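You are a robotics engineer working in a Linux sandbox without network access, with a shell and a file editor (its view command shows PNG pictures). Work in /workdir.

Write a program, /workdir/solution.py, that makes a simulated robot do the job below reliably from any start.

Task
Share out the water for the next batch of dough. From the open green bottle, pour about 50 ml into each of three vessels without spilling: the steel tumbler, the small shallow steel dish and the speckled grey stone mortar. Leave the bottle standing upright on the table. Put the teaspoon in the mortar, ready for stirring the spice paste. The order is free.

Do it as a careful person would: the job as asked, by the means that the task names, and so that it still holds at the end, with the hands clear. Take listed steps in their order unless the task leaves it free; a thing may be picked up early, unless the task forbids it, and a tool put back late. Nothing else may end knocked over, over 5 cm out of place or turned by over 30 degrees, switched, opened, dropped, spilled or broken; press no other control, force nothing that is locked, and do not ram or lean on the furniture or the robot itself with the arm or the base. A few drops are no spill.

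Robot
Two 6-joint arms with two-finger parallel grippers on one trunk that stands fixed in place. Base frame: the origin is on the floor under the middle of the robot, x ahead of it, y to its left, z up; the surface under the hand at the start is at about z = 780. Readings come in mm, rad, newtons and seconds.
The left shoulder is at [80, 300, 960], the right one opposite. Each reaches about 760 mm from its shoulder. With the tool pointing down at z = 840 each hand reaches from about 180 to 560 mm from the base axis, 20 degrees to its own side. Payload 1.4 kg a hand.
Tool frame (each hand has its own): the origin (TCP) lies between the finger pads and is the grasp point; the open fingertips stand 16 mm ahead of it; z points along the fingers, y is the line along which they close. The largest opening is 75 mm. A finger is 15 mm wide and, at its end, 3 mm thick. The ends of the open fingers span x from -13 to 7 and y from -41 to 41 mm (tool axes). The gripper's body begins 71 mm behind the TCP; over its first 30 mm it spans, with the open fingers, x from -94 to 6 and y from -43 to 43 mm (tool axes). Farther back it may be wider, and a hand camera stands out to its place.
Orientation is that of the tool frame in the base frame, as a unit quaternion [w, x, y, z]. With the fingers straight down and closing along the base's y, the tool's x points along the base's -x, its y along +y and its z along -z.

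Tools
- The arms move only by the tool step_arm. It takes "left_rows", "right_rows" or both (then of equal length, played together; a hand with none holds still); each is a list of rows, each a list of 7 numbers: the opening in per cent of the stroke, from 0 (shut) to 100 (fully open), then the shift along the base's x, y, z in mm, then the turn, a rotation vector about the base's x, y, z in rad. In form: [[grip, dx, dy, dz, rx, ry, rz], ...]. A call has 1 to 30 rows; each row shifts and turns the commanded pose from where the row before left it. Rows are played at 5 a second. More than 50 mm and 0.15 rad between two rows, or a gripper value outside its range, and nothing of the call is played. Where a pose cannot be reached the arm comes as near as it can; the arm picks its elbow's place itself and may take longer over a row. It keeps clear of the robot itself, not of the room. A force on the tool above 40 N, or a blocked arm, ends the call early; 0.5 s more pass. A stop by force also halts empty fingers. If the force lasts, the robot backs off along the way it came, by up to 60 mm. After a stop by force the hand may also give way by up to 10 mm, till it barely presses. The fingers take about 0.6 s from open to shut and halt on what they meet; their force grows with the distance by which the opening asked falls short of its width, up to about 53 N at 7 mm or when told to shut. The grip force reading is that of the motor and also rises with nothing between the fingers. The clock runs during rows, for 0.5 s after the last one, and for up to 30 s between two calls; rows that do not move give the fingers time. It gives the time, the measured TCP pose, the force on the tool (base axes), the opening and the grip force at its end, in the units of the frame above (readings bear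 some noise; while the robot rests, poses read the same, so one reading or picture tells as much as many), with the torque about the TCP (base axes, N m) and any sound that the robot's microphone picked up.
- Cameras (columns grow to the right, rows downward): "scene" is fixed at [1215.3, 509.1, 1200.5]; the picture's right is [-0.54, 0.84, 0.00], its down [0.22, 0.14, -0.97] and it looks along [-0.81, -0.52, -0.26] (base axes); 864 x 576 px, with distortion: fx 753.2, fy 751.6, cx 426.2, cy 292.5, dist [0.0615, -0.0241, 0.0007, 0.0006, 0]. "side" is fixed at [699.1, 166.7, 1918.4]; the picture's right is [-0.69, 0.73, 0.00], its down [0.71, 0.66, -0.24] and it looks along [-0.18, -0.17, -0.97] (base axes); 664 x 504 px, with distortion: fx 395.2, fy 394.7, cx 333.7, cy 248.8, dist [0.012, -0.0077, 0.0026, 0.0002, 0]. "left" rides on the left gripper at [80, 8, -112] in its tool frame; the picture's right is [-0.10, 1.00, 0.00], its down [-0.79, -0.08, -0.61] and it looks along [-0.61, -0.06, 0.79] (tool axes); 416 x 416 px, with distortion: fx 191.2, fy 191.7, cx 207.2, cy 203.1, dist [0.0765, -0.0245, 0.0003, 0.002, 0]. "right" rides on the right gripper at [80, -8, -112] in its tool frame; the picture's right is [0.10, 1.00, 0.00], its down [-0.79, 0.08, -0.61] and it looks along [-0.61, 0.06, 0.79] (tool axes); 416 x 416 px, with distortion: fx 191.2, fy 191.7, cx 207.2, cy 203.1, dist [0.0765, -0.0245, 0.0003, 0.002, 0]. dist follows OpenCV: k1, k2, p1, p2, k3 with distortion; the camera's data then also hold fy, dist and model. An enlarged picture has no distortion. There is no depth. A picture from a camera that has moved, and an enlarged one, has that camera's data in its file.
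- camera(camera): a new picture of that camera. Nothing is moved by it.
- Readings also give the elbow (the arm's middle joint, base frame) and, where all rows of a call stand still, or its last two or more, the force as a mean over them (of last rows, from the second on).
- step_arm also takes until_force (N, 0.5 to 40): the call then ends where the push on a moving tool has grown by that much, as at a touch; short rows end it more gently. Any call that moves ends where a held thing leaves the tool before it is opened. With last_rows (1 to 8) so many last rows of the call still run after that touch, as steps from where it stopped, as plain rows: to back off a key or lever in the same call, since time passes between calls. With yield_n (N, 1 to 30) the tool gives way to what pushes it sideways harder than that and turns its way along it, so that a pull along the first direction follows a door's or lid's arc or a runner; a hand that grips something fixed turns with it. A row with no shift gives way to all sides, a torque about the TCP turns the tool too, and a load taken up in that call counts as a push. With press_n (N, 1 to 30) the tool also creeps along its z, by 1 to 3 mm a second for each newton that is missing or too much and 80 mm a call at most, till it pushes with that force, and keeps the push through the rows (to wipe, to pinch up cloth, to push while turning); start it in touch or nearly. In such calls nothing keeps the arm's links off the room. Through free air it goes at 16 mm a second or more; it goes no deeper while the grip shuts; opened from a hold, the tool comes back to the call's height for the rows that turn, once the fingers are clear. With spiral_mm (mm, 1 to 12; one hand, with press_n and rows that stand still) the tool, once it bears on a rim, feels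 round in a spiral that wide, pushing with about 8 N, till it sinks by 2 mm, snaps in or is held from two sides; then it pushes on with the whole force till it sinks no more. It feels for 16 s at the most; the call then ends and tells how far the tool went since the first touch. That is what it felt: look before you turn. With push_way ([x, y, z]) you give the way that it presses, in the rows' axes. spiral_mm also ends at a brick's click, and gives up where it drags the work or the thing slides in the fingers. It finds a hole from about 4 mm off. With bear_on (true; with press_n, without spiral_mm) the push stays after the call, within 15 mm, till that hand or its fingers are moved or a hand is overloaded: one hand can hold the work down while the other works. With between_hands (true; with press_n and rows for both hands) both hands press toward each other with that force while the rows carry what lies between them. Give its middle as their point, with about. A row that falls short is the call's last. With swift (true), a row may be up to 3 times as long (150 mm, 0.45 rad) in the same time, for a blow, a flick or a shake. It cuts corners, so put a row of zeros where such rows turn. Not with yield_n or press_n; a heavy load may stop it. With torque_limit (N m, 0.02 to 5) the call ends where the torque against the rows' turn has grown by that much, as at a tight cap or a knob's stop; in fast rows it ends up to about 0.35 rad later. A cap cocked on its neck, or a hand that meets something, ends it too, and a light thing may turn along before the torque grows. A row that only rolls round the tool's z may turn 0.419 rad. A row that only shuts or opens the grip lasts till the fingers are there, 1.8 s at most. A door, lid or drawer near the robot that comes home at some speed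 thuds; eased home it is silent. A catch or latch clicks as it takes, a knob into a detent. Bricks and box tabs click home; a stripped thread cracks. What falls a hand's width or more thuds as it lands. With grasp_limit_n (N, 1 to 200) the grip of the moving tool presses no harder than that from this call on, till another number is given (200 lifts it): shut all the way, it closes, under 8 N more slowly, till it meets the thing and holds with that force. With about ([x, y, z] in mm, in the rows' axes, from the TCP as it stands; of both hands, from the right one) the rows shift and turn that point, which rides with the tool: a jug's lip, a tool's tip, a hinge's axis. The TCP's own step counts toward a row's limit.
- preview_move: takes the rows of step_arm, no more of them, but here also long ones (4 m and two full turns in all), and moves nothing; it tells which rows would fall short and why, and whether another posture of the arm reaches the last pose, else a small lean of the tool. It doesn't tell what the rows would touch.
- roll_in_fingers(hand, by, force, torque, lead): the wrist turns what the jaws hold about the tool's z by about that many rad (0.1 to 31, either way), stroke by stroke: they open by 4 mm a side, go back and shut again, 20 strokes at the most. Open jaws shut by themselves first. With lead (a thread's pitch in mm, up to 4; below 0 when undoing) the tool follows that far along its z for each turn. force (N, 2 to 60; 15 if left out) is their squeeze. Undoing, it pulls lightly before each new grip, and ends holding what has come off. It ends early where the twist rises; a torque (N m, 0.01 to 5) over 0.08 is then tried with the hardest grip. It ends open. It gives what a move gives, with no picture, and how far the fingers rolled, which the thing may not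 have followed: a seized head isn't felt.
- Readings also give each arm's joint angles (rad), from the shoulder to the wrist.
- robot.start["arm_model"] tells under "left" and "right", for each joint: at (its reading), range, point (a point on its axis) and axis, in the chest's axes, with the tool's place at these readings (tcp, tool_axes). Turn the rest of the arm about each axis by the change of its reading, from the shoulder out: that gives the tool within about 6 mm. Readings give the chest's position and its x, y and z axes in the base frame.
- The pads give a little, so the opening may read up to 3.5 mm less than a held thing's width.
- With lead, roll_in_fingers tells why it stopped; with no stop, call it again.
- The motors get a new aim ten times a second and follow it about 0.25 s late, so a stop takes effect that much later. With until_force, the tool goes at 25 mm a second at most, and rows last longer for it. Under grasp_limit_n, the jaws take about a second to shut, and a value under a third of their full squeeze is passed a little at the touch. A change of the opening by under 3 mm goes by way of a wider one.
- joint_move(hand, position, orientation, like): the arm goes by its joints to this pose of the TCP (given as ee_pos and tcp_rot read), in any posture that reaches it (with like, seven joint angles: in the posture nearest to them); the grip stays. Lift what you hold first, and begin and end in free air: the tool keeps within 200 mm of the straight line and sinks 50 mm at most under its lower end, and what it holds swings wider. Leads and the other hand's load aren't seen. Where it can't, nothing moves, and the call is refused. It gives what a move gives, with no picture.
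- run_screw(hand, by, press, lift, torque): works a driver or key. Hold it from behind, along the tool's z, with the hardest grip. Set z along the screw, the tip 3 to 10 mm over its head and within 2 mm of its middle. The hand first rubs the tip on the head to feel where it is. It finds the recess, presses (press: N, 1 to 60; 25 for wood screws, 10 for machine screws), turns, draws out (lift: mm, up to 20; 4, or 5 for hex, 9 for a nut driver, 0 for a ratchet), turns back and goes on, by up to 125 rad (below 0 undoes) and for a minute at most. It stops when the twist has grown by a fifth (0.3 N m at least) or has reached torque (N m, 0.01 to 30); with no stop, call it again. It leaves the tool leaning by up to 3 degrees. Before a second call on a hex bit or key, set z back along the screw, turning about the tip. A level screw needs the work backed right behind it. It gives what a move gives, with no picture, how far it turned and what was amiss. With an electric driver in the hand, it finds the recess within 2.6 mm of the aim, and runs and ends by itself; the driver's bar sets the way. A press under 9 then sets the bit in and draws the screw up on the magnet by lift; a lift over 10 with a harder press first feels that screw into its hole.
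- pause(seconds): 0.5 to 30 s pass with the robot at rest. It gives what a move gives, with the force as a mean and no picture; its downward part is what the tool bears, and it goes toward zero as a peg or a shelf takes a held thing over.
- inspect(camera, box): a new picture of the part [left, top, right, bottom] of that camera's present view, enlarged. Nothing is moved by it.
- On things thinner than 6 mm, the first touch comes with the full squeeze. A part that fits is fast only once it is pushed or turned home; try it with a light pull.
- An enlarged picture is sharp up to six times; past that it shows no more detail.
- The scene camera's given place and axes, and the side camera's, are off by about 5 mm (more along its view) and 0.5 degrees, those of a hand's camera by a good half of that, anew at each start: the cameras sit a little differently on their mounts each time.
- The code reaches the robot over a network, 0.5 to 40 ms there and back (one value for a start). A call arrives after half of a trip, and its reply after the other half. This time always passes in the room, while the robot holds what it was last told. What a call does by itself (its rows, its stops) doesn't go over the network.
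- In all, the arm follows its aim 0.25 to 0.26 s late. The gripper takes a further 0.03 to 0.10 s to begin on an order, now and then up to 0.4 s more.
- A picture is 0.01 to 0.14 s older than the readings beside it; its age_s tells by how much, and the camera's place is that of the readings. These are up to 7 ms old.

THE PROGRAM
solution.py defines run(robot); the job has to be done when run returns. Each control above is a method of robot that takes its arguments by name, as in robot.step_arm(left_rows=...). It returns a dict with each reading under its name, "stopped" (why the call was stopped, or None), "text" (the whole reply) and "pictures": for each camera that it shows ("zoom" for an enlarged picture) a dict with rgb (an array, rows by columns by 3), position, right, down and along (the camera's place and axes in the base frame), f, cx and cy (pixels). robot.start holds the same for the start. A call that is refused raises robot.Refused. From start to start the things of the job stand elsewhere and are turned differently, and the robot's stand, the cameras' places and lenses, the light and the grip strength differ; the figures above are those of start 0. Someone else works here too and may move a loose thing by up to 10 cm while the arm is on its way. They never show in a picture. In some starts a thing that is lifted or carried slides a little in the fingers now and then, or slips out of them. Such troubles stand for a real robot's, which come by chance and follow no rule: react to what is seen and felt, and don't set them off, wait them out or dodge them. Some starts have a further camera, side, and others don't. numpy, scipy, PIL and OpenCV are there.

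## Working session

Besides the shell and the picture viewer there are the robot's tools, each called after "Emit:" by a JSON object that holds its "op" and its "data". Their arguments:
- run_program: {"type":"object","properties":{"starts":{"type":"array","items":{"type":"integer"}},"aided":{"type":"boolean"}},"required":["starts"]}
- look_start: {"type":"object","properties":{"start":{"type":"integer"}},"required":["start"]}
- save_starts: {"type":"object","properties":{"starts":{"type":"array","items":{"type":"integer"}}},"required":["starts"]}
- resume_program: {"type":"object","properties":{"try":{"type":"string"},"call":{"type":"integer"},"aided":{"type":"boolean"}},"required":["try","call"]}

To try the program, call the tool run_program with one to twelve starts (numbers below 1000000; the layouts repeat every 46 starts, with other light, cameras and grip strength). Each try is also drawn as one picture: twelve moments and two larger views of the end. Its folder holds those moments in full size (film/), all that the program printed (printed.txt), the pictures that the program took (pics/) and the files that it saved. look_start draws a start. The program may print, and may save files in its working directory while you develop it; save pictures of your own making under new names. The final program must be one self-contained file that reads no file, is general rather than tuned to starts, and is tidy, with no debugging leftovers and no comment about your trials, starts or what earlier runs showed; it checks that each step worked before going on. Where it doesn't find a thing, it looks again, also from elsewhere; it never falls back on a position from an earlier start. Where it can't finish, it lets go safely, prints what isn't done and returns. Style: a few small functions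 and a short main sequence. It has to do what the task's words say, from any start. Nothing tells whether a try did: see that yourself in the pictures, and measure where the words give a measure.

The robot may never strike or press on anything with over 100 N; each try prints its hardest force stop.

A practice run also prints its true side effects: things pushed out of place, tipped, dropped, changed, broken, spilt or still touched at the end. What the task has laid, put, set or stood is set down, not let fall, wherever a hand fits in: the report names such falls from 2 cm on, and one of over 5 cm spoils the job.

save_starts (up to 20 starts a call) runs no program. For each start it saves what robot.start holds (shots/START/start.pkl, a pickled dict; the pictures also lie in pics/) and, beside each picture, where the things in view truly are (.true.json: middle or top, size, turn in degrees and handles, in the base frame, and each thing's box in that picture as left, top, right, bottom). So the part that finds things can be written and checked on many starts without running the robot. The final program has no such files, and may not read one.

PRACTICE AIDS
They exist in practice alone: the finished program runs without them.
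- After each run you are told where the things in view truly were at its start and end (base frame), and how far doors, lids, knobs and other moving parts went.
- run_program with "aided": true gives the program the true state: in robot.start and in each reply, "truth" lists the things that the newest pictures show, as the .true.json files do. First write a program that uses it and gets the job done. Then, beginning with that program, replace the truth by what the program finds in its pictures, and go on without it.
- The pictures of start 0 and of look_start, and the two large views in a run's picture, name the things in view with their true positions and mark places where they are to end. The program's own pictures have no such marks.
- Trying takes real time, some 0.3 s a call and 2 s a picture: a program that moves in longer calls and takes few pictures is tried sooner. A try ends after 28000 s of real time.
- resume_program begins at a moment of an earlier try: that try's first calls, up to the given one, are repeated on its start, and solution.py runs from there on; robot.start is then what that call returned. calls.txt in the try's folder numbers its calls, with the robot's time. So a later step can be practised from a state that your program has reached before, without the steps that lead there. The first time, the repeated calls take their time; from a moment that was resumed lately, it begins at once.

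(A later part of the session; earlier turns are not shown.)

```bash
cd /workdir; cat src/d_see.py
```

```text
# ---------------------------------------------------------------- pictures and outlines

RING = np.array([(np.cos(angle), np.sin(angle), 0) for angle in np.arange(8) * np.pi / 4])


def ramp(value, zero, one):
    return np.clip((value - zero) / (one - zero), 0, 1)


def blur(image, sigma):
    return cv2.GaussianBlur(image, (0, 0), sigma)


def sample(image, pixels):
    flat = np.clip(pixels, -9, 9999).astype(np.float32).reshape(-1, pixels.shape[-2], 2)
    return cv2.remap(image, flat, None, cv2.INTER_LINEAR).reshape(pixels.shape[:-1] + image.shape[2:])


def colours(rgb):
    """Brightness, redness and yellowness, on a log scale so that shadows change the first alone."""
    red, green, blue = np.moveaxis(np.log(blur(rgb.astype(np.float32), 0.6) + 6), -1, 0)
    return green, red - green, green - blue


def cloth_tint(rgb):
    light, red, yellow = colours(rgb)
    cloth = (yellow > 0.28) & (np.abs(red - 0.03) < 0.24) & (light > 4.7)
    return (float(np.median(red[cloth])), float(np.median(yellow[cloth]))) if cloth.sum() > 500 else (0.06, 0.6)


class View:
    """A picture with its camera and with maps of its edges and of the stuff that it shows.
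    pixel is the size of the finest detail that counts; anchor gives the camera's pose by the errors as they are
    known; arm is the arm that carries the camera, if any."""

    def __init__(self, picture, tint, pixel, anchor, arm):
        self.pose, self.anchor, self.arm, self.pixel = anchor(), anchor, arm, pixel
        self.f, self.centre = picture["f"], np.array([picture["cx"], picture["cy"]])
        self.doubt = (1, 1, 1, 0.25, 0.25, 0.25) if arm else (0.5, 0.5, 0.5, 0.03, 0.03, 0.03)
        light, red, yellow = colours(picture["rgb"])
        red, yellow = red - tint[0], yellow - tint[1]
        mixed = picture["rgb"].astype(np.float32) @ np.float32([[0, 2.5, 0], [1, -2.5, 1.5], [0, 0, -1.5]])
        self.image = blur(mixed, 0.6) / (blur(mixed[..., :1], 5 * pixel)[..., None] + 15)
        grain = ndimage.median_filter(np.abs(light - blur(light, 2 * pixel)), 7)
        self.stuff = {"cloth": ramp(yellow, -0.45, -0.25) * ramp(np.abs(red - 0.02), 0.16, 0.08) * ramp(light, 3.9, 4.2),
                      "green": ramp(red, -0.05, -0.16) * ramp(yellow, -0.45, -0.28),
                      "steel": ramp(yellow, -0.22, -0.4),
                      "stone": ramp(yellow, 0, -0.25) * ramp(grain, 0.015, 0.05)}
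        down, right = np.gradient(blur(self.image, 0.7 * pixel) * pixel, axis=(0, 1))
        tensor = np.dstack([(right ** 2 - down ** 2).sum(-1), (2 * right * down).sum(-1)])
        self.edges = blur(tensor / ((right ** 2 + down ** 2).sum(-1, keepdims=True) + 0.04 ** 2), 0.6 * pixel)
        self.clear = np.ones_like(light)
        if arm:
            self.clear[max(0, int(self.centre[1] + 0.27 * self.f)):] = 0

    def hide(self, balls):
        """Leave out what these balls cover."""
        depths = place(inv(self.pose), balls[:, :3])[:, 2]
        for pixel, radius, depth in zip(self.project(balls[:, :3]), balls[:, 3], depths):
            if depth > radius + 20:
                cv2.circle(self.clear, np.rint(pixel).astype(int).tolist(), int(radius * self.f / depth), 0, -1)

    def project(self, points):
        local = place(inv(self.pose), points)
        return self.centre + self.f * local[..., :2] / np.maximum(local[..., 2:], 1.0)

    def edge_across(self, pixels, directions):
        """1 where a clear edge runs across the direction, -1 where it runs along it."""
        (x, y), (straight, diagonal) = np.moveaxis(unit(directions), -1, 0), np.moveaxis(sample(self.edges, pixels), -1, 0)
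        return straight * (x * x - y * y) + diagonal * 2 * x * y


def find_mount(views, mount):
    """Where a hand's camera truly sits, from the outline of the open fingers in its pictures."""
    finger = np.array([(6, 49, -22), (6, 45.4, -12), (6, 41, 12), (6, 39, 15), (-2, 37.5, 13), (-10, 37.5, 4.5), (-20, 37.5, -14)])
    outline = blend(finger, np.arange(0, 6, 0.2)) * np.array([[[1, 1, 1]], [[1, -1, 1]]])
    for step in (1.6, 0.4):
        mounts = shift(*combinations(*[step * np.arange(-5, 6)] * 3)) @ mount
        local = place(inv(mounts)[:, None], outline)
        rays = local[..., :2] / local[..., 2:]
        along = np.gradient(rays, axis=-2)
        mount = mounts[sum(view.edge_across(view.centre + view.f * rays, along) for view in views).sum((1, 2)).argmin()]
    return mount


class Thing:
    """Something that is known by its outline and by the stuff that fills it."""

    pose, anchor = None, None

    def picture_of(self, view, poses, points, normals):
        """Pixels of outline points, and their outward normals in the picture in pixels to the mm."""
        local = inv(view.pose) @ poses
        seen = place(local, points)
        scale = view.f / np.maximum(seen[..., 2:], 1.0)
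        return view.centre + scale * seen[..., :2], unit(normals @ np.swapaxes(local[..., :2, :3], -1, -2)) * scale

    def likeness(self, view, poses):
        """How well a picture bears out the thing at each pose: near 1 for a full, clear match."""
        _, pixels, normals, shown = self.outline(view, poses)
        weight = shown * sample(view.clear, pixels)
        sharp = (weight * view.edge_across(pixels, normals)).sum(-1)
        sharp /= np.maximum(weight.sum(-1), np.maximum(0.7 * shown.sum(-1), 0.45 * shown.shape[-1]))
        deep, inside, beside, outside = (sample(view.stuff[self.stuff], pixels + out * normals)
                                         for out in (-self.filled[:, None], -self.filled[:, None] / 2, 2, 6))
        weight = weight * (self.filled > 0)
        contrast = (weight * ((deep + inside) / 2 - 0.35 * (beside + outside))).sum(-1) / np.maximum(weight.sum(-1), 8)
        return np.maximum(sharp, 0) * np.clip(0.3 + contrast, 0, 1) + 0.1 * contrast

    def edge_offsets(self, view, pixels, normals, reach):
        """How far out from each outline point (mm) the picture's edge lies, and how distinct it is."""
        steps = np.linspace(-reach, reach, 25)
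        line = pixels[:, None] + steps[:, None] * normals[:, None]
        across, wide = unit(normals)[:, None] * 0.7 * view.pixel, 3 * normals[:, None]
        change = norm(sample(view.image, line + across) - sample(view.image, line - across), axis=-1)
        contrast = sample(view.stuff[self.stuff], line - wide) - sample(view.stuff[self.stuff], line + wide)
        score = change * (0.4 + np.maximum(contrast, 0)) * np.exp(-0.7 * (steps / reach) ** 2) * sample(view.clear, line + wide)
        return steps[score.argmax(1)], ramp(score.max(1), 0.01, 0.08)


class Vessel(Thing):
    """A round thing with a profile of (height, radius). Steel shows its whole rim, and is grey inside that alone."""

    yaws, doubt = np.zeros(1), (60, 60, 0, 0, 0, 0)

    def __init__(self, stuff, profile):
        heights, radii = np.transpose(profile).astype(float)
        self.stuff, self.height, self.radius = stuff, heights[-1], radii.max()
        side = np.arange(heights[0] + 5, self.height - 2, 9.0)
        foot, rim = (np.arange(0, 2 * np.pi, 9 / radius) for radius in radii[[0, -1]])
        part = np.repeat([0, 1, 2, 3], [len(side), len(side), len(foot), len(rim)])
        self.flank, self.foot, self.bright = np.choose(part, [1, -1, 0, 0]), part == 2, (part == 3) & (stuff == "steel")
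        self.filled = 13.0 * (self.bright | (stuff != "steel"))
        self.z = np.r_[side, side, foot * 0 + heights[0], rim * 0 + self.height]
        self.angle, self.r = np.r_[side * 0, side * 0, foot, rim], np.interp(self.z, heights, radii)
        low, high = np.maximum(self.z - 3, heights[0]), np.minimum(self.z + 3, self.height)
        self.slope = (np.interp(high, heights, radii) - np.interp(low, heights, radii)) / (high - low)
        top = np.array([0, 0, self.height])
        self.core = top * np.linspace(0.1, 0.9, 8)[:, None] if stuff == "green" else top + 0.6 * self.radius * RING

    def outline(self, view, poses):
        """Points of the outline in the thing's frame, their pixels and normals, and which of them show."""
        eye = (inv(poses) @ view.pose)[..., None, :3, 3]
        graze = (self.r - self.slope * (self.z - eye[..., 2])) / np.maximum(np.hypot(eye[..., 0], eye[..., 1]), 1)
        offset = self.angle + self.flank * np.arccos(np.clip(graze, -1, 1))
        angle = np.arctan2(eye[..., 1], eye[..., 0]) + offset
        cos, sin, side = np.cos(angle), np.sin(angle), self.flank != 0
        points = np.stack([self.r * cos, self.r * sin, self.z + 0 * cos], -1)
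        along = np.stack([np.where(side, self.slope * cos, -sin), np.where(side, self.slope * sin, cos), side + 0 * cos], -1)
        normals = np.cross(along, points - eye)
        middle = np.where(self.bright, self.height, self.height / 2)[:, None] * [0, 0, 1]
        normals *= np.sign((normals * (points - middle)).sum(-1, keepdims=True))
        crease = (np.cos(offset) > graze) != (self.foot == (eye[..., 2] < self.z))
        return (points, *self.picture_of(view, poses, points, normals), np.where(side, np.abs(graze) < 0.97, crease | self.bright))

    def block(self):
        return block(disc(*self.pose[:2, 3], self.radius), TABLE + self.height)


class Spoon(Thing):
    """The teaspoon; its origin is under the middle of its bowl, and x runs from the handle to the tip."""

    stuff, height, radius, core = "steel", 14.0, 23.0, 7 * RING + [0, 0, 9]
    yaws, doubt = np.arange(0, 360, 6), (60, 60, 0, 0, 0, 20)

    def __init__(self):
        angle = np.radians(np.linspace(-150, 150, 15))
        bowl = np.c_[23 * np.cos(angle), 14.3 * np.sin(angle), 9 + 0 * angle]
        x = np.linspace(-114, -28, 12)
        handle = np.c_[x, np.interp(x, [-114, -100, -50], [4, 4.5, 2.5]), np.interp(x, [-100, -66, -32], [3, 7, 13])]
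        rim = np.vstack([handle * [1, -1, 1], bowl, handle[::-1]])
        self.points, self.along = rim, np.gradient(rim, axis=0)
        self.filled = np.clip(np.abs(rim[:, 1]), 2, 9)

    def outline(self, view, poses):
        sight = self.points - (inv(poses) @ view.pose)[..., None, :3, 3]
        pixels, normals = self.picture_of(view, poses, self.points, np.cross(sight, self.along))
        return self.points, pixels, normals, np.ones(pixels.shape[:-1], bool)

    def likeness(self, view, poses):
        _, pixels, normals, _ = self.outline(view, poses)
        on_cloth = sample(view.stuff["cloth"] * view.clear + 1 - view.clear, pixels + 9 * normals).mean(-1)
        return super().likeness(view, poses) * ramp(on_cloth, 0.4, 0.8)

    def trace(self, view, poses, up_to=np.inf):
        """How much of the outline, from the handle's end up to some x, shows as a lone edge against any background."""
        _, pixels, normals, _ = self.outline(view, poses)
        lone = view.edge_across(pixels, normals) - np.maximum(view.edge_across(pixels + 8 * normals, normals), 0)
        return (sample(view.clear, pixels) * lone)[..., self.points[:, 0] < up_to].mean(-1)

    def block(self):
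        return block(np.any([disc(*point[:2], 12) for point in place(self.pose, np.linspace([12, 0, 0], [-108, 0, 0], 12))], 0), TABLE + 14)


def make_things():
    return {"bottle": Vessel("green", [(2, 33.3), (10, 35.8), (43, 35.7), (73, 35), (103, 34.3), (133, 35), (173, 36),
                                       (193, 34), (203, 31), (213, 27), (223, 21.6), (233, 16.3), (236, 15.9), (253.5, 15.9)]),
            "tumbler": Vessel("steel", [(1, 27.6), (85, 33), (94, 35.3)]),
            "dish": Vessel("steel", [(1, 40), (24, 47.5), (30, 50.3)]),
            "mortar": Vessel("stone", [(2, 43.5), (10, 42.5), (25, 51.5), (40, 60), (55, 63.2), (87.5, 65)]),
            "spoon": Spoon()}


def twist(before, after):
    """The small motion between two poses, as a shift of the base origin and a rotation vector."""
    change = after @ inv(before)
    return np.r_[change[:3, 3], Rotation.from_matrix(change[:3, :3]).as_rotvec()]


def adjust(errors, sightings, learn=True, reach=4.5):
    """Fit the poses of things and cameras, and to learn also the robot's errors, to the edges in the pictures.
    sightings holds (view, thing, the thing's rough pose as that view shows it). A body with an anchor hangs on it."""
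    bodies = list({id(body): body for sighting in sightings for body in sighting[:2]}.values())
    known, shared = errors.values, len(errors.values)
    given, count = [body.pose for body in bodies], shared + 6 * len(bodies)
    hung = [inv(body.anchor()) @ body.pose if body.anchor else np.eye(4) for body in bodies]

    def poses_at(values):
        errors.values = known + learn * errors.spread @ values[:shared]
        return [(body.anchor() if body.anchor else pose) @ nudge(own * body.doubt) @ local
                for body, pose, local, own in zip(bodies, given, hung, values[shared:].reshape(-1, 6))]

    levers = [[100 * twist(*pair) for pair in zip(given, poses_at(step))] for step in np.eye(count) / 100]
    levers, values = dict(zip(bodies, np.transpose(levers, (1, 2, 0)))), np.zeros(count)
    for stage, search in enumerate((reach, reach, reach / 2, 2.5)):
        matches = []
        for view, thing, rough in sightings:
            points, pixels, normals, shown = thing.outline(view, thing.pose if stage else rough)
            offsets, distinct = thing.edge_offsets(view, pixels, normals, search)
            matches.append((view, thing, points, pixels + offsets[:, None] * normals, normals, shown * distinct))
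        for tolerance in (1.5, 1.5, 1.0) if stage else (30, 10, 4, 2):
            matrix, vector = np.eye(count), -values
            for view, thing, points, targets, normals, weight in matches:
                points = place(thing.pose, points)
                pixels, scale = view.project(points), norm(normals, axis=1) + 1e-9
                miss = ((targets - pixels) * normals).sum(1) / scale ** 2
                plane = np.c_[normals, -((pixels - view.centre) * normals).sum(1) / view.f] @ view.pose[:3, :3].T / scale[:, None]
                rows = np.c_[plane, np.cross(points, plane)] @ (levers[thing] - levers[view])
                noise = np.hypot(0.8, view.pixel * 0.7 / scale)
                weight = weight / (noise ** 2 + (miss / tolerance) ** 2) / 3
                matrix, vector = matrix + (rows.T * weight) @ rows, vector + (rows.T * weight) @ miss
            values = values + np.linalg.solve(matrix, vector)
            for body, pose in zip(bodies, poses_at(values)):
                body.pose = pose
    if learn:
        errors.narrow(inv(matrix)[:shared, :shared])


def sight_angle(view, points, point):
    eye = view.pose[:3, 3]
    return np.degrees(norm(unit(points - eye) - unit(point - eye), axis=-1))


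def candidates(view, thing, spots):
    """The best few poses, on the given spots of the table, for a thing in one picture: (likeness, pose)."""
    inside, outside = (sample(view.stuff[thing.stuff] * view.clear, view.project(spots[:, None] + offsets)).mean(-1)
                       for offsets in (thing.core, thing.core.mean(0) + 1.4 * thing.radius * RING))
    promise = inside - 0.7 * outside
    count = np.clip(np.count_nonzero(promise > 0.08), 1, max(1200 // len(thing.yaws), 70))
    poses = (shift(*spots[np.argsort(-promise)[:count]].T)[:, None] @ turn("z", thing.yaws)).reshape(-1, 4, 4)
    scores, found = thing.likeness(view, poses), []
    while len(found) < 4 and scores.max() > 0.15:
        x, y, yaw = combinations(range(-6, 7, 2), range(-6, 7, 2), (-4, -2, 0, 2, 4) if thing.doubt[5] else [0])
        near = poses[scores.argmax()] @ shift(x, y) @ turn("z", yaw)
        fine = thing.likeness(view, near)
        found.append((fine.max(), near[fine.argmax()]))
        scores[norm(poses[:, :3, 3] - near[len(near) // 2, :3, 3], axis=1) < 14 * len(found) ** 2] = 0
    return found


def locate(views, thing, spots, slack):
    """Put a thing on the spot that most views agree on, a hand's camera within slack degrees.
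    Returns its sightings; thing.votes tells how sure that is."""
    middle, votes, choices = thing.core.mean(0), np.zeros(len(spots)), []
    for view in views:
        found = candidates(view, thing, spots)
        if found:
            misses = np.array([sight_angle(view, spots + middle, pose[:3, 3] + middle) for _, pose in found])
            support = np.array([[score ** 2] for score, _ in found]) * np.exp(-0.5 * (misses / (slack if view.arm else 1.5)) ** 2)
            votes += support.max(0)
            choices.append((view, found, support))
    best = votes.argmax()
    ranked = sorted(((support[:, best].max(), view, found[support[:, best].argmax()][1]) for view, found, support in choices), key=lambda c: -c[0])
    sightings = [(view, thing, pose) for support, view, pose in ranked if support > 0.06]
    thing.votes = votes[best]
    if sightings:
        thing.pose = sightings[0][2]
    return [sighting for sighting in sightings if sighting[2][:3, 0] @ thing.pose[:3, 0] > 0.9]


def count_on_grid(views, masks, height):
    """For each grid cell, in how many views the point at this height above it falls on the mask."""
    cells = np.dstack([GRID_X, GRID_Y, GRID_X * 0 + TABLE + height])
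    return sum(sample(mask, view.project(cells)) > 0.5 for view, mask in zip(views, masks))


def hull_of(pixels, shape):
    return cv2.fillConvexPoly(np.zeros(shape, np.float32), cv2.convexHull(np.clip(pixels, -9999, 9999).astype(np.int32)), 1)


def map_table(views, things):
    """Where on the grid the table is, where its bare cloth was seen, and what else is on it as layers of obstacles.
    A point is taken if two views show something unknown there and none sees the cloth through it."""
    cloth = [cv2.erode(view.stuff["cloth"] * view.clear, np.ones((3, 3))) for view in views]
    bare = count_on_grid(views, cloth, 0)
    table = hull_of(np.argwhere(ndimage.binary_opening(bare > 1, iterations=5))[:, ::-1], GRID_X.shape) > 0
    inner, unknown = ndimage.binary_erosion(table, iterations=3), []
    for view in views:
        points = np.c_[GRID_X[inner], GRID_Y[inner], np.full(inner.sum(), TABLE)][::7]
        mask = hull_of(view.project(points[place(inv(view.pose), points)[:, 2] > 30]), view.clear.shape)
        for thing in things:
            _, pixels, normals, shown = thing.outline(view, thing.pose)
            mask *= 1 - hull_of((pixels + 6 * normals)[shown], mask.shape)
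        unknown.append(mask * view.clear * (1 - view.stuff["cloth"]))
    blocks = {}
    for height, top in zip((8, 26, 44, 62, 80), (22, 40, 58, 76, 105)):
        taken = inner & (count_on_grid(views, cloth, height) == 0) & (count_on_grid(views, unknown, height) > 1)
        blocks[f"clutter up to {top}"] = block(ndimage.binary_opening(taken, iterations=2), TABLE + top)
    return table, table & ndimage.binary_closing(bare > 0, iterations=2), blocks
```

```bash
cd /workdir; cat src/e_know.py
```

```text
# ---------------------------------------------------------------- what the robot knows of its workplace

PARK = (-35, -25, 75, 70, 0, 0)
LOOKOUTS = np.array([(-10, -25, 68, 97, 0, 0), (15, -40, 82, 96, -10, 0), (50, -23, 69, 96, -5, -108), (-20, -18, 70, 96, 5, -95)])
PATCHES = np.array([(x, y, TABLE) for x in (340, 580) for y in (-350, -120, 120, 350)])
SURE = 0.55


def table_spots(step):
    """Points of the table's plane within the arms' reach."""
    x, y = combinations(np.arange(200, 900, step), np.arange(-640, 641, step))
    return np.c_[x, y, np.full(len(x), TABLE)][np.hypot(x - 60, np.abs(y) - 300) < 830]


def sight_line(eye, target):
    """Balls along each line of sight, ending short of the target."""
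    points = blend(np.stack(np.broadcast_arrays(eye, target - 15 * unit(target - eye)), -2), np.linspace(0.1, 1, 16))
    return np.concatenate([points, np.zeros(points.shape[:-1] + (1,))], -1)


def best_slide(grip, score):
    """The pose in the tool frame that scores best, of those that a thing can slide to between the flat pads."""
    best = np.zeros(3)
    for spread in (0.3, 1, 1, 0.5, 0.2, 0.1):
        slides = np.vstack([best, best + spread * RANDOM.normal(size=(250, 3)) * [14, 7, 7]])
        grips = shift(slides[:, 0], 0, slides[:, 1]) @ turn("y", slides[:, 2]) @ grip
        index = (score(grips) - 0.004 * norm(slides, axis=1)).argmax()
        best = slides[index]
    return grips[index]


class Kitchen:
    def __init__(self, robot):
        pictures = robot.start["pictures"]
        self.robot, self.errors, self.things = robot, Errors(), make_things()
        self.arms = Arm(robot, "right", self.errors), Arm(robot, "left", self.errors)
        self.arms[0].other, self.arms[1].other = self.arms[::-1]
        self.lenses = {name: (picture["f"], np.array([picture["cx"], picture["cy"]]), np.array(picture["rgb"].shape[1::-1]))
                       for name, picture in pictures.items()}
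        self.tints = {name: cloth_tint(picture["rgb"]) for name, picture in pictures.items()}
        self.bare, self.open, self.inland = None, None, GRID_X * 0
        self.fixtures = {**fixed_blocks(), "unknown": block(GRID_X > 200, 1040)}
        self.standing, self.done, self.targets, self.leads = set(), set(), {}, {}
        self.water, self.likely_water = None, (200, 30)

    def scene(self):
        return camera_pose(self.robot.start["pictures"]["scene"]) @ nudge(self.errors["scene"])

    def blocks(self, *leave_out):
        return without({**self.fixtures, **{name: self.things[name].block() for name in self.standing}}, *leave_out)

    def free_spots(self, step, radius, *leave_out):
        """Spots of bare cloth with room for something round, and how much room is to spare."""
        spots, blocks = table_spots(step), {**self.blocks(*leave_out), "table": block(~self.bare, TABLE)}
        spare = clearance(blocks, place_balls(shift(*spots.T), [(0, 0, 0, radius)]))
        usable = (spare > 20) & (np.abs(spots[:, 1]) < 480)
        return spots[usable], spare[usable]

    def risk(self, points):
        """How bad a fall from each point would be: worse from high up, and near or beyond the table's edge."""
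        edge = self.inland[cell_of(points[..., 0], points[..., 1])]
        return np.maximum(points[..., 2] - TABLE, 0) / 40 + np.maximum(130 - edge, 0) / 15

    def go(self, arm, joints):
        other = arm.other
        if np.abs(joints - arm.goal).max() > 3:
            arm.travel(joints, self.blocks(), other.loaded_balls(other.joints), self.risk)

    def go_to(self, arm, tool):
        self.go(arm, arm.joints_for(tool))

    def lift(self, arm, height, *leave_out):
        """Raise what the hand has just taken, and bring it in from the table's edge as far as the cloth is free."""
        start, parts = shift(z=30) @ arm.tool, np.linspace(0.2, 1, 5)
        x, y = combinations(range(-90, 91, 30), range(-90, 91, 30))
        level = shift(np.outer(x, parts), np.outer(y, parts)) @ start
        rising = shift(z=(height - 30) * parts) @ level
        room = np.minimum(clearance(self.blocks("table", *leave_out), arm.loaded_balls(arm.joints_for(level))),
                          3 * joint_margin(arm.joints_for(rising)))
        tolls = (np.maximum(40 - room, 0) / 8) ** 2 + self.risk(rising[..., :3, 3])
        arm.move(start, rising[(tolls.mean(1) + 0.005 * np.hypot(x, y)).argmin(), -1], speed=100)

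    def park(self, arm):
        self.go(arm, arm.mirrored(PARK))

    def go_both(self, arm, joints, other_joints):
        """Move both arms, one after the other, in an order that keeps them apart."""
        other = arm.other
        way, other_way = (each.loaded_balls(np.linspace(each.goal, goal, 9)) for each, goal in ((arm, joints), (other, other_joints)))
        first, last = (min(gap_between(way, other_way[k]).min(), gap_between(other_way, way[-1 - k]).min()) for k in (0, -1))
        if max(first, last) < 15:
            self.park(other)
        elif last > first:
            self.go(other, other_joints)
        self.go(arm, joints)
        self.go(other, other_joints)

    def picture(self, arm, middle=None, radius=None, detail=1.3):
        """A view from an arm's camera or the scene camera: all it sees, or a ball of the room, enlarged.
        The list is empty if the ball is out of sight."""
        name, anchor = (arm.name, partial(arm.camera, arm.joints)) if arm else ("scene", self.scene)
        f, centre, size = self.lenses[name]
        box, depth = [0, 0, *size], 500
        if middle is not None:
            x, y, depth = place(inv(anchor()), [middle])[0]
            depth = max(depth, 60)
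            pixel, half = centre + f * np.array([x, y]) / depth, f * radius / depth
            box = np.r_[np.clip(pixel - half, 0, size), np.clip(pixel + half, 0, size)]
            if (box[2:] - box[:2]).min() < half / 2:
                return []
        picture = self.robot.inspect(camera=name, box=[int(edge) for edge in box])["pictures"]["zoom"]
        view = View(picture, self.tints[name], max(1, detail * picture["f"] / depth) if middle is not None else 1 if arm else 1.3, anchor, arm)
        for each in self.arms:
            if each is not arm or arm.bottle is None:
                view.hide(each.balls(each.joints, opening=each.opening) + [0, 0, 0, 4 * (each is arm)])
        return [view]

    def look_round(self, jitter):
        views = []
        for arm in self.arms:
            if arm.loaded:
                continue
            self.park(arm.other)
            own = []
            for joints in LOOKOUTS + jitter * RANDOM.normal(size=LOOKOUTS.shape) * [2, 0.3, 0, 0, 1, 2]:
                self.go(arm, arm.mirrored(np.clip(joints, JOINT_RANGE[:, 0] + 3, JOINT_RANGE[:, 1] - 3)))
                own += self.picture(arm)
            if self.bare is None:
                arm.mount = find_mount(own, arm.mount)
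            views += own
        self.park(self.arms[1])
        return views + self.picture(None)

    def need(self, *names):
        """Make sure that the places of these vessels are known."""
        if not self.standing >= set(names):
            self.survey(set(names))
        if not self.standing >= set(names):
            raise Trouble("cannot find the " + " and the ".join(set(names) - self.standing))

    def survey(self, needed):
        """Find the vessels, the robot's errors, and whatever else is on the table."""
        vessels = ["tumbler", "dish", "mortar"] + ["bottle"] * all(arm.bottle is None for arm in self.arms)
        views, spots, spread = [], table_spots(6), self.errors.spread
        for jitter in (0, 8, 8):
            views = [view for view in views if view.arm] + self.look_round(jitter)
            for slack in (4, 1.5):
                for view in views:
                    view.pose = view.anchor()
                sightings = {name: locate(views, self.things[name], spots, slack) for name in vessels}
                found = [name for name in vessels if self.things[name].votes > SURE]
                self.errors.spread = spread
                if found:
                    adjust(self.errors, [sighting for name in found for sighting in sightings[name]])
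            self.standing = self.standing & {"spoon"} | set(found)
            if self.standing >= needed:
                break
        table, self.bare, clutter = map_table(views, [self.things[name] for name in self.standing])
        low, _, tall, *_ = (distance == 0 for distance, _ in clutter.values())
        bulky = ndimage.binary_dilation(tall | ndimage.binary_opening(low, iterations=6), iterations=5)
        self.open = ndimage.binary_dilation(table, iterations=3) & ~ndimage.binary_fill_holes(bulky)
        self.inland = block(~table, TABLE)[0] - block(table, TABLE)[0]
        self.fixtures = {**fixed_blocks(), **clutter}

    def look_down(self, point, radius, aside=0):
        """Views of a level patch, with the nearer hand's camera over it."""
        idle, marks = self.arms[int(point[1] < 0)], point + radius * RING
        self.watch(idle, idle.tools(idle.mirrored(PARK))[None], marks, point + aside + [0, 0, 240 + radius])
        return self.pictures([idle.other], marks, 60)

    def seek_spoon(self):
        """Look at one patch of the open cloth after another, and then closely at whatever may be the spoon.
        Returns whether it was found."""
        self.standing.discard("spoon")
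        spoon, spots = self.things["spoon"], table_spots(6)
        spots = spots[self.open[cell_of(spots[:, 0], spots[:, 1])]]
        for patch in PATCHES if spoon.pose is None else [spoon.pose[:3, 3], *PATCHES]:
            views = self.look_down(patch, 160)
            if locate(views, spoon, spots, 2):
                views += self.look_down(place(spoon.pose, spoon.points).mean(0), 70)
                sightings = locate(views, spoon, spots, 2)
                if spoon.votes > SURE:
                    adjust(self.errors, sightings)
                    self.standing.add("spoon")
                    self.fixtures = {name: block((distance == 0) & (spoon.block()[0] > 20), top) if "clutter" in name else (distance, top)
                                     for name, (distance, top) in without(self.fixtures, "spoon somewhere").items()}
                    return True
        return False

    def watch(self, arm, tools, marks, wish, *leave_out):
        """Bring an arm to the first of the tool poses that it is to work through, and the other arm's camera to
        near a wished place, where it is out of the way and sees most of the marks, a little above its own fingers."""
        watcher, work, target = arm.other, arm.joints_for(tools), marks.mean(0)
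        eyes = wish + 200 * RANDOM.normal(size=(5000, 3)) * RANDOM.random((5000, 1))
        x, y, z = (target - eyes).T
        aims = turn("z", bearing(y, x)) @ turn("y", bearing(np.hypot(x, y), z)) @ turn("z", RANDOM.uniform(-180, 180, len(x)))
        joints = watcher.joints_for(shift(*eyes.T) @ aims @ turn("y", 11) @ shift(*-watcher.mount[:3, 3]))
        reached = joint_margin(joints) > 4
        if not reached.any():
            raise Trouble(f"the {watcher.name} camera cannot be aimed")
        eyes, joints, lines = eyes[reached], joints[reached], sight_line(eyes[reached, None], marks)
        room = watcher.room(joints, self.blocks(), arm.loaded_balls(work))
        hidden = np.minimum(clearance(self.blocks("table", *leave_out), lines), gap_between(lines, arm.loaded_balls(work[-3:]))) < 1
        in_view = gap_between(watcher.balls(joints), sight_line(self.scene()[:3, 3], target)) < 50
        cost = norm(eyes - wish, axis=1) + 15 * np.maximum(60 - room, 0) + 600 * hidden.mean(1) + 120 * in_view
        self.go_both(arm, work[0], joints[(cost + 0.3 * np.abs(joints - watcher.goal).sum(1)).argmin()])

    def outlook(self, arm, name):
        """Marks round a vessel's rim and foot, and a place for the other arm's camera while this arm works there."""
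        vessel = self.things[name]
        marks = vessel.radius * np.vstack([RING + [0, 0, vessel.height / vessel.radius], 0.7 * RING[::2]])
        return place(vessel.pose, marks), np.array([470, -arm.side * max(300 - arm.side * vessel.pose[1, 3], 130), 1120])

    def watch_vessel(self, arm, tools, name):
        self.watch(arm, tools, *self.outlook(arm, name), name)

    def blindness(self, arm, name, balls):
        """How much of a vessel these balls hide from the scene camera and the watching one, most if from both."""
        marks, eye = self.outlook(arm, name)
        hidden = (gap_between(sight_line(np.array([self.scene()[:3, 3], eye])[:, None], marks), balls) < 1).mean(1)
        return hidden.mean() + hidden.min()

    def pictures(self, arms, points, margin, detail=1.3):
        """Enlarged views of these points, from the scene camera and from the arms' cameras."""
        middle = (points.min(0) + points.max(0)) / 2
        radius = norm(points - middle, axis=1).max() + margin
        return [view for arm in (None, *arms) for view in self.picture(arm, middle, radius, detail)]

    def find_again(self, name, views):
        """Sightings of a thing near where it last stood; none if the views leave doubt."""
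        thing, spots = self.things[name], table_spots(6)
        before = thing.pose
        close = place(before, np.c_[tuple(combinations(range(-12, 13, 2), range(-12, 13, 2), [0]))])
        sightings = locate(views, thing, np.vstack([close, spots[norm(spots - before[:3, 3], axis=1) < 140]]), 1.5)
        if thing.votes < SURE / 4:
            thing.pose = before
            return []
        return sightings

    def lose(self, name):
        """Give up a thing's place, and keep wide of it till it has been found again."""
        thing = self.things[name]
        self.standing.discard(name)
        self.fixtures[name + " somewhere"] = block(disc(*thing.pose[:2, 3], thing.radius + 100), TABLE + thing.height)
        raise Trouble(f"the {name} is not where it was")

    def examine(self, arm, name):
        """Look at a standing thing with an arm's camera, and bring both into agreement. Returns how far off it stood."""
        thing = self.things[name]
        before = thing.pose
        adjust(self.errors, self.find_again(name, self.pictures([arm], place(before, thing.core), 140)) or self.lose(name))
        return norm((thing.pose - before)[:3, 3])

    def examine_grip(self, arm, vessel=None, learn=False):
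        """Find how the bottle now sits in the fingers, and where a vessel under it stands."""
        def score(grips):
            return sum((1 + 2 * (view.arm is arm)) * bottle.likeness(view, arm.tool @ grips) for view in views)

        bottle = self.things["bottle"]
        points = place(arm.tool @ arm.bottle, bottle.core)
        if vessel:
            points = np.vstack([points, place(self.things[vessel].pose, self.things[vessel].core)])
        views = self.picture(arm) + self.pictures([arm.other], points, 70 if vessel else 90)
        grip = max((best_slide(arm.bottle @ shift(z=-drop), score) for drop in (0, 45, 90)),
                   key=lambda grip: score(grip) - 0.004 * abs((inv(grip) - inv(arm.bottle))[2, 3]))
        held = copy(bottle)
        held.pose, held.anchor, held.doubt = arm.tool @ grip, lambda: arm.tool, (8, 0, 4, 0, 5, 0)
        sightings = [(view, held, held.pose) for view in views if bottle.likeness(view, held.pose) > 0.1]
        if score(grip) < (1 if len(sightings) > 1 else 1.4):
            raise Trouble("the bottle is not to be seen in the hand")
        if vessel:
            sightings += self.find_again(vessel, views[1:]) or self.lose(vessel)
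        adjust(self.errors, sightings, learn)
        arm.bottle = inv(arm.tool) @ held.pose
```

```bash
cd /workdir; cat src/f_job.py
```

```text
# ---------------------------------------------------------------- taking the bottle and standing it down

BODY, NECK = shift(3, 0, 112) @ turn("y", 96), shift(-2, 0, 246) @ turn("y", 130)
YAWS = turn("z", np.arange(-180, 180, 10))
ENOUGH = 12.0


def way_in(tools):
    """From above and behind, along the fingers to each grasp, and straight up."""
    back = tools @ shift(z=-75)
    return np.stack([shift(z=80) @ back, back, tools, shift(z=130) @ tools], -3)


def best_grasps(arm, spots, grip, blocks):
    """For a bottle on each spot: the ease of the best grasp, the bottle's pose turned to suit it, and how strained
    the arm is by a bent wrist or a stretched elbow."""
    poses = shift(*spots.T)[:, None] @ YAWS
    eases, joints = arm.ease(way_in(poses @ grip), blocks), arm.joints_for(poses @ grip)
    strain = 0.06 * np.abs(joints[..., 4]) + 0.15 * np.maximum(100 - joints[..., 2], 0)
    best = range(len(spots)), (eases - strain).argmax(1)
    return eases[best], poses[best], strain[best]


def grasp_ease(kitchen, arm, grip):
    return best_grasps(arm, kitchen.things["bottle"].pose[None, :3, 3], grip, kitchen.blocks("bottle"))[0][0]


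def lift_bottle(kitchen, arm, grip):
    bottle = kitchen.things["bottle"]
    bottle.pose = best_grasps(arm, bottle.pose[None, :3, 3], grip, kitchen.blocks("bottle"))[1][0]
    facing = bottle.pose[:3, :3].copy()
    kitchen.park(arm.other)
    kitchen.go_to(arm, way_in(bottle.pose @ grip)[0])
    for up, back in ((80, 75), (0, 75), (0, 52), (0, 32)):
        arm.move(shift(z=up) @ bottle.pose @ grip @ shift(z=-back))
        arm.settle()
        if kitchen.examine(arm, "bottle") > 25:
            raise Trouble("the bottle has been moved")
        bottle.pose[:3, :3] = facing
    for back in (32, 16, 0):
        arm.move(bottle.pose @ grip @ shift(z=-back), speed=60)
        arm.settle(2.5)
    arm.jaws(0, grasp_limit_n=40)
    if not (60 < arm.opening < 74 if grip is BODY else 25 < arm.opening < 45):
        raise Trouble("the fingers missed the bottle")
    arm.bottle, arm.span = inv(grip), arm.opening
    kitchen.standing.remove("bottle")
    kitchen.lift(arm, 130)
    arm.settle(6)


def standing_grip(arm):
    """The tool's pose over the spot where it stands the bottle down. If the bottle has slid so that the hand would
    meet the table first, it is let lean a little."""
    leans = np.arange(0, 12, 2.0)
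    grips = shift(z=0.55 * leans) @ turn("y", leans) @ inv(arm.bottle)
    lowest = (place_balls(grips, HAND_BALLS) @ [0, 0, 1, -1]).min(1)
    return grips[np.minimum(lowest, ENOUGH + 1).argmax()]


def free_stand(kitchen, arm, taker):
    """A free spot for the bottle: one where taker can grasp its body, or else one out of the spoon's way."""
    blocks, (spots, free) = kitchen.blocks(), kitchen.free_spots(24, 37)
    eases, poses, strain = best_grasps(arm, spots, standing_grip(arm), blocks)
    merit = 0.15 * np.minimum(free, 70) - strain - 0.01 * norm(spots - arm.tool[:3, 3], axis=1)
    if taker:
        taken, _, strain = best_grasps(taker, spots, BODY, blocks)
        eases, merit = np.minimum(eases, taken), merit - strain
    else:
        for name in kitchen.standing & {"spoon", "mortar"}:
            thing = kitchen.things[name].pose[:3, 3]
            merit += 0.08 * np.minimum(norm(spots - thing, axis=1), 250)
            merit -= 8 * (gap_between(place_balls(poses, BOTTLE_BALLS), sight_line(kitchen.scene()[:3, 3], thing)) < 60)
    if eases.max(initial=-1) < 0:
        raise Trouble("no free spot for the bottle")
    return poses[(merit + np.minimum(eases, 22) + 9 * np.minimum(eases, ENOUGH)).argmax()]


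def let_go_bottle(kitchen, arm):
    kitchen.things["bottle"].pose = shift(*(arm.tool @ arm.bottle)[:2, 3], TABLE)
    kitchen.standing.add("bottle")
    arm.bottle = None
    arm.jaws(100)
    arm.move(*way_in(arm.tools(arm.goal))[1::-1], speed=90)


def stand_bottle(kitchen, arm, taker=None):
    pose = free_stand(kitchen, arm, taker)
    kitchen.park(arm.other)
    kitchen.go_to(arm, shift(z=130) @ pose @ standing_grip(arm))
    for up in (130, 25):
        arm.move(shift(z=up) @ pose @ standing_grip(arm), speed=110)
        arm.settle()
        kitchen.examine_grip(arm)
    for up in (12, -8):
        arm.move(shift(z=up) @ pose @ standing_grip(arm), speed=35)
    arm.relax()
    let_go_bottle(kitchen, arm)
    kitchen.examine(arm, "bottle")


def sits_badly(arm):
    slide = arm.bottle @ BODY
    return norm([slide[0, 3] / 32, slide[2, 3] / 14, bearing(slide[0, 2], slide[0, 0]) / 13]) > 1


def take_bottle(kitchen, arm):
    """Get the bottle's body squarely into this hand, first standing it on a handier spot if need be."""
    for holder in kitchen.arms:
        if holder.bottle is not None and (holder is not arm or sits_badly(arm)):
            stand_bottle(kitchen, holder, arm)
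    if arm.bottle is None and grasp_ease(kitchen, arm, BODY) < ENOUGH:
        best, helper, grip = max(((grasp_ease(kitchen, helper, grip) + 5 * (helper is arm), helper, grip)
                                  for helper in kitchen.arms for grip in (NECK, BODY)), key=lambda choice: choice[0])
        if best < 5:
            raise Trouble("no hand can get at the bottle")
        lift_bottle(kitchen, helper, grip)
        stand_bottle(kitchen, helper, arm)
    if arm.bottle is None:
        lift_bottle(kitchen, arm, BODY)


# ---------------------------------------------------------------- measuring the water

LEVELS, LEVEL_VOLUMES = (0, 5, 11, 71), (0, 13, 36, 274)


def water_level(kitchen, view, rough):
    """The height of the water over the bottle's foot, from the ring that its surface draws: brighter under the far
    half of the ring, greyer under the near half."""
    bottle = copy(kitchen.things["bottle"])
    poses = shift(*combinations(range(-4, 5), range(-4, 5), range(-8, 9))) @ rough
    bottle.pose, bottle.doubt = poses[bottle.likeness(view, poses).argmax()], (3, 3, 3, 0.6, 0.6, 0)
    adjust(kitchen.errors, [(view, bottle, bottle.pose)], learn=False, reach=3)
    heights = np.arange(1, 72, 0.25)
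    middles, score = place(bottle.pose, heights[:, None] * [0, 0, 1]), 0
    x, y, _ = view.pose[:3, 3] - middles[0]
    for half, shade in ((0, (1, 0.4, -0.67)), (180, (1, 0, 0))):
        arc = turn("z", bearing(y, x) + half + np.linspace(-60, 60, 60))[:, :3, 0]
        ring = middles[:, None] + np.interp(heights, (0, 4, 10), (28, 32, 34.8))[:, None, None] * arc
        strip = np.log(np.maximum(sample(view.image, view.project(ring)) @ shade, 0.05))
        score += np.tanh(-80 * ndimage.gaussian_filter1d(strip, 2.4, axis=0, order=1)).mean(1)
    return heights[(score * (heights > 3.5)).argmax()]


def gauge(kitchen, arm):
    """Hold the bottle upright before the cameras, and read its water till two readings agree with the amount that
    is likeliest by all the readings, any of which may be wild, and by what is expected."""
    volumes, readings, (expected, doubt) = np.arange(5, 270, 0.5), np.zeros(0), kitchen.likely_water
    for aside, lift in ((90, 210), (140, 170), (40, 240)):
        pose = shift(540, aside * arm.side, TABLE + lift) @ turn("z", -15 * arm.side)
        water = place(pose, [(0, 0, 40)])
        kitchen.watch(arm, (pose @ inv(arm.bottle))[None], water + 70 * arm.side * np.array([0, -1, 0]), water[0] + [-30, -240 * arm.side, 60])
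        arm.settle(6)
        kitchen.examine_grip(arm)
        pose = arm.tool @ arm.bottle
        views = kitchen.pictures([arm.other], place(pose, [(0, 0, 30)]), 62, detail=0.5)
        readings = np.r_[readings, np.interp([water_level(kitchen, view, pose) for view in views], LEVELS, LEVEL_VOLUMES)]
        support = np.log(0.1 + np.exp(-0.5 * ((volumes[:, None] - readings) / 4.5) ** 2)).sum(1)
        volume = volumes[(support - 0.5 * ((volumes - expected) / doubt) ** 2).argmax()]
        if np.count_nonzero(np.abs(readings - volume) < 5.5) > 1:
            kitchen.likely_water = volume - 10, 20
            return volume
    kitchen.likely_water = expected, 1.4 * doubt
    raise Trouble("the water level cannot be read")


# ---------------------------------------------------------------- pouring

DOSE, VESSELS = 50.0, ("mortar", "tumbler", "dish")
TILTS = (115, 105, 101.8, 100.3, 98.8, 97.5, 96.4, 95.6, 94.8, 93.95, 93, 91.9, 90.9)
TILT_VOLUMES = (5, 18, 27, 35, 45, 54, 65, 80, 100, 123, 150, 178, 206)


def tilt_for(volume):
    """The tilt of the bottle at which this much water stays in it."""
    return np.interp(volume, TILT_VOLUMES, TILTS)


def water_left(water, times, tilts, lead, longer):
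    """What stays in the bottle after it went through these tilts, each truly lead degrees more, and kept the last
    some seconds longer. As over a weir, the flow grows with the tilt beyond that at which the water rests."""
    for angle in np.interp(np.arange(times[0] + 0.05, times[-1] + longer, 0.1), times, tilts):
        water = water - 0.1 * np.interp(water, (20, 100), (1.2, 5.2)) * np.maximum(angle + lead - tilt_for(water), 0) ** 1.5
    return water


def tipped(lip, spin, angle):
    """The bottle's pose when tipped about its lip toward the x of lip; short of level it is held higher."""
    rise = np.interp(angle, (70, 83, 89), (140, 55, 0))
    return shift(z=rise) @ lip @ shift(-6) @ turn("y", angle) @ shift(-15, 0, -254) @ turn("z", spin)


def plan_pour(kitchen, arm, name, steepest):
    """The best way to pour into a vessel: its ease, the lip's pose in the vessel's frame, the bottle's spin, and the
    arm's posture. At a spin of a right angle, a swing of the bottle between the pads does not change its tilt."""
    vessel, grip = kitchen.things[name], BODY if arm.bottle is None else inv(arm.bottle)
    heading, spin, height = combinations(np.arange(-180, 180, 10), np.arange(-135, 136, 15), (22, 34, 48, 65))
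    lips = shift(z=vessel.height + height) @ turn("z", heading)
    tools = tipped((vessel.pose @ lips)[:, None], spin[:, None], np.array([70, 83, 89, steepest])) @ grip
    joints = arm.joints_for(tools[:, 2])
    load = place_balls(inv(grip), BOTTLE_BALLS)
    eases = arm.ease(tools, kitchen.blocks("bottle"), load)
    eases = np.minimum(eases, 22) * (0.3 + 0.7 * ramp(joints[:, 2], 20, 65))
    merit = eases - 0.2 * height - (16 if steepest < 100 else 4) * np.abs(np.cos(np.radians(spin))) - 0.04 * np.abs(joints[:, 4])
    if name in kitchen.leads:
        merit -= 0.3 * np.minimum(np.abs(joints - kitchen.leads[name][1]).max(1), 25)
    merit += 3 * np.minimum(eases, 8)
    best = max(np.argsort(-merit)[:150], key=lambda k: merit[k] - 16 * kitchen.blindness(arm, name, arm.balls(joints[k], load)))
    return eases[best], lips[best], spin[best], joints[best]


def fitness_to_pour(kitchen, arm, name):
    """Ranks the arms: able to fill this vessel, holding the bottle already, able to fill the rest, to grasp."""
    able = {other: min(plan_pour(kitchen, arm, other, 104)[0], ENOUGH) for other in VESSELS if other in kitchen.standing - kitchen.done}
    return able[name], arm.bottle is not None, min(able.values()), "bottle" in kitchen.standing and grasp_ease(kitchen, arm, BODY)


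def let_run(arm, tools, water, goal, lead):
    """Tip the level bottle in steps till the reckoned water is down to a goal. Returns the times and the tool's poses."""
    aim, left, times, poses = 89, water, [], []
    while left > goal and len(times) < 30:
        short = min(tilt_for(goal) + 1.2, tilt_for(left) + 1.6) - lead - tilt(arm.tool @ arm.bottle)
        aim = min(aim + max(min(short, 1), short - 1.8) * (short > 0.25), tilt_for(goal) + 4)
        arm.move(*tools(aim), speed=18)
        times.append(arm.reading["t"])
        poses.append(arm.tool)
        left = water_left(water, times, tilt(poses @ arm.bottle), lead, 0.7)
    return times, poses


def tip(kitchen, arm, name, lip, spin, goal, lead):
    """Line the level bottle up with a vessel by the pictures, let it run and take it away.
    Returns the times and tilts that it went through, or None if it could not be lined up."""
    def tools(*angles):
        return tipped(place_of_vessel @ lip, spin, np.array(angles, float)) @ inv(arm.bottle)

    vessel = kitchen.things[name]
    place_of_vessel, aim = vessel.pose, 83
    kitchen.watch_vessel(arm, tools(70, 83, 89, tilt_for(goal)), name)
    arm.settle(8)
    try:
        for _ in range(4):
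            arm.move(*tools(aim), speed=90)
            arm.settle(3.5)
            kitchen.examine_grip(arm, name, learn=name not in kitchen.leads)
            miss = norm(place(arm.tool @ arm.bottle - tipped(vessel.pose @ lip, spin, aim), [(0, 0, 254)]))
            if miss > 35 or sits_badly(arm):
                return None
            place_of_vessel = vessel.pose
            if aim == 89 and miss < 8:
                break
            aim = 89
        else:
            return None
        water, kitchen.water = kitchen.water, None
        times, poses = let_run(arm, tools, water, goal, lead)
        arm.move(*tools(89), speed=50)
        kitchen.examine_grip(arm)
        return times, tilt(poses @ arm.bottle)
    finally:
        if not arm.slipped:
            arm.move(*tools(min(aim, 88), 83, 70), speed=120)


def learn_lead(kitchen, arm, left_by, lead, doubt):
    """Read the water after a go. Returns the lead that accounts for it best; left_by reckons it from the lead."""
    most, expected, least = left_by(lead + np.array([-0.7, 0, 0.7]))
    kitchen.likely_water = expected, 2 + (most - least) / 2
    kitchen.water, leads = gauge(kitchen, arm), lead + np.linspace(-2, 2, 81)
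    return leads[np.hypot((left_by(leads) - kitchen.water) / 3, (leads - lead) / (0.15 + doubt)).argmin()]


def pour(kitchen, name):
    """Pour one dose in a few goes, each of some two thirds of what is still due. The water read after each go tells
    by how much the bottle's true tilt leads the reckoned one, for as long as the arm keeps to that posture."""
    kitchen.need(name, *["bottle"] * all(arm.bottle is None for arm in kitchen.arms))
    arm = max(kitchen.arms, key=lambda arm: fitness_to_pour(kitchen, arm, name))
    for _ in range(10):
        take_bottle(kitchen, arm)
        water = kitchen.water = kitchen.water or gauge(kitchen, arm)
        due = water - kitchen.targets.setdefault(name, max(water - DOSE, 14))
        if due < 4.5:
            return
        room, lip, spin, joints = plan_pour(kitchen, arm, name, tilt_for(water - due) + 2)
        if room < 3:
            raise Trouble(f"no room to pour into the {name}")
        lead, posture = kitchen.leads.get(name, (0.7, np.inf))
        doubt = 0.1 + 0.3 * ramp(np.abs(joints - posture).max(), 5, 45)
        course = tip(kitchen, arm, name, lip, spin, water - min(due, 3.5 + 0.65 * due), lead + doubt)
        if course:
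            kitchen.leads[name] = learn_lead(kitchen, arm, partial(water_left, water, *course, longer=0.35), lead, doubt), joints
    raise Trouble(f"the {name} did not get its full share")
```

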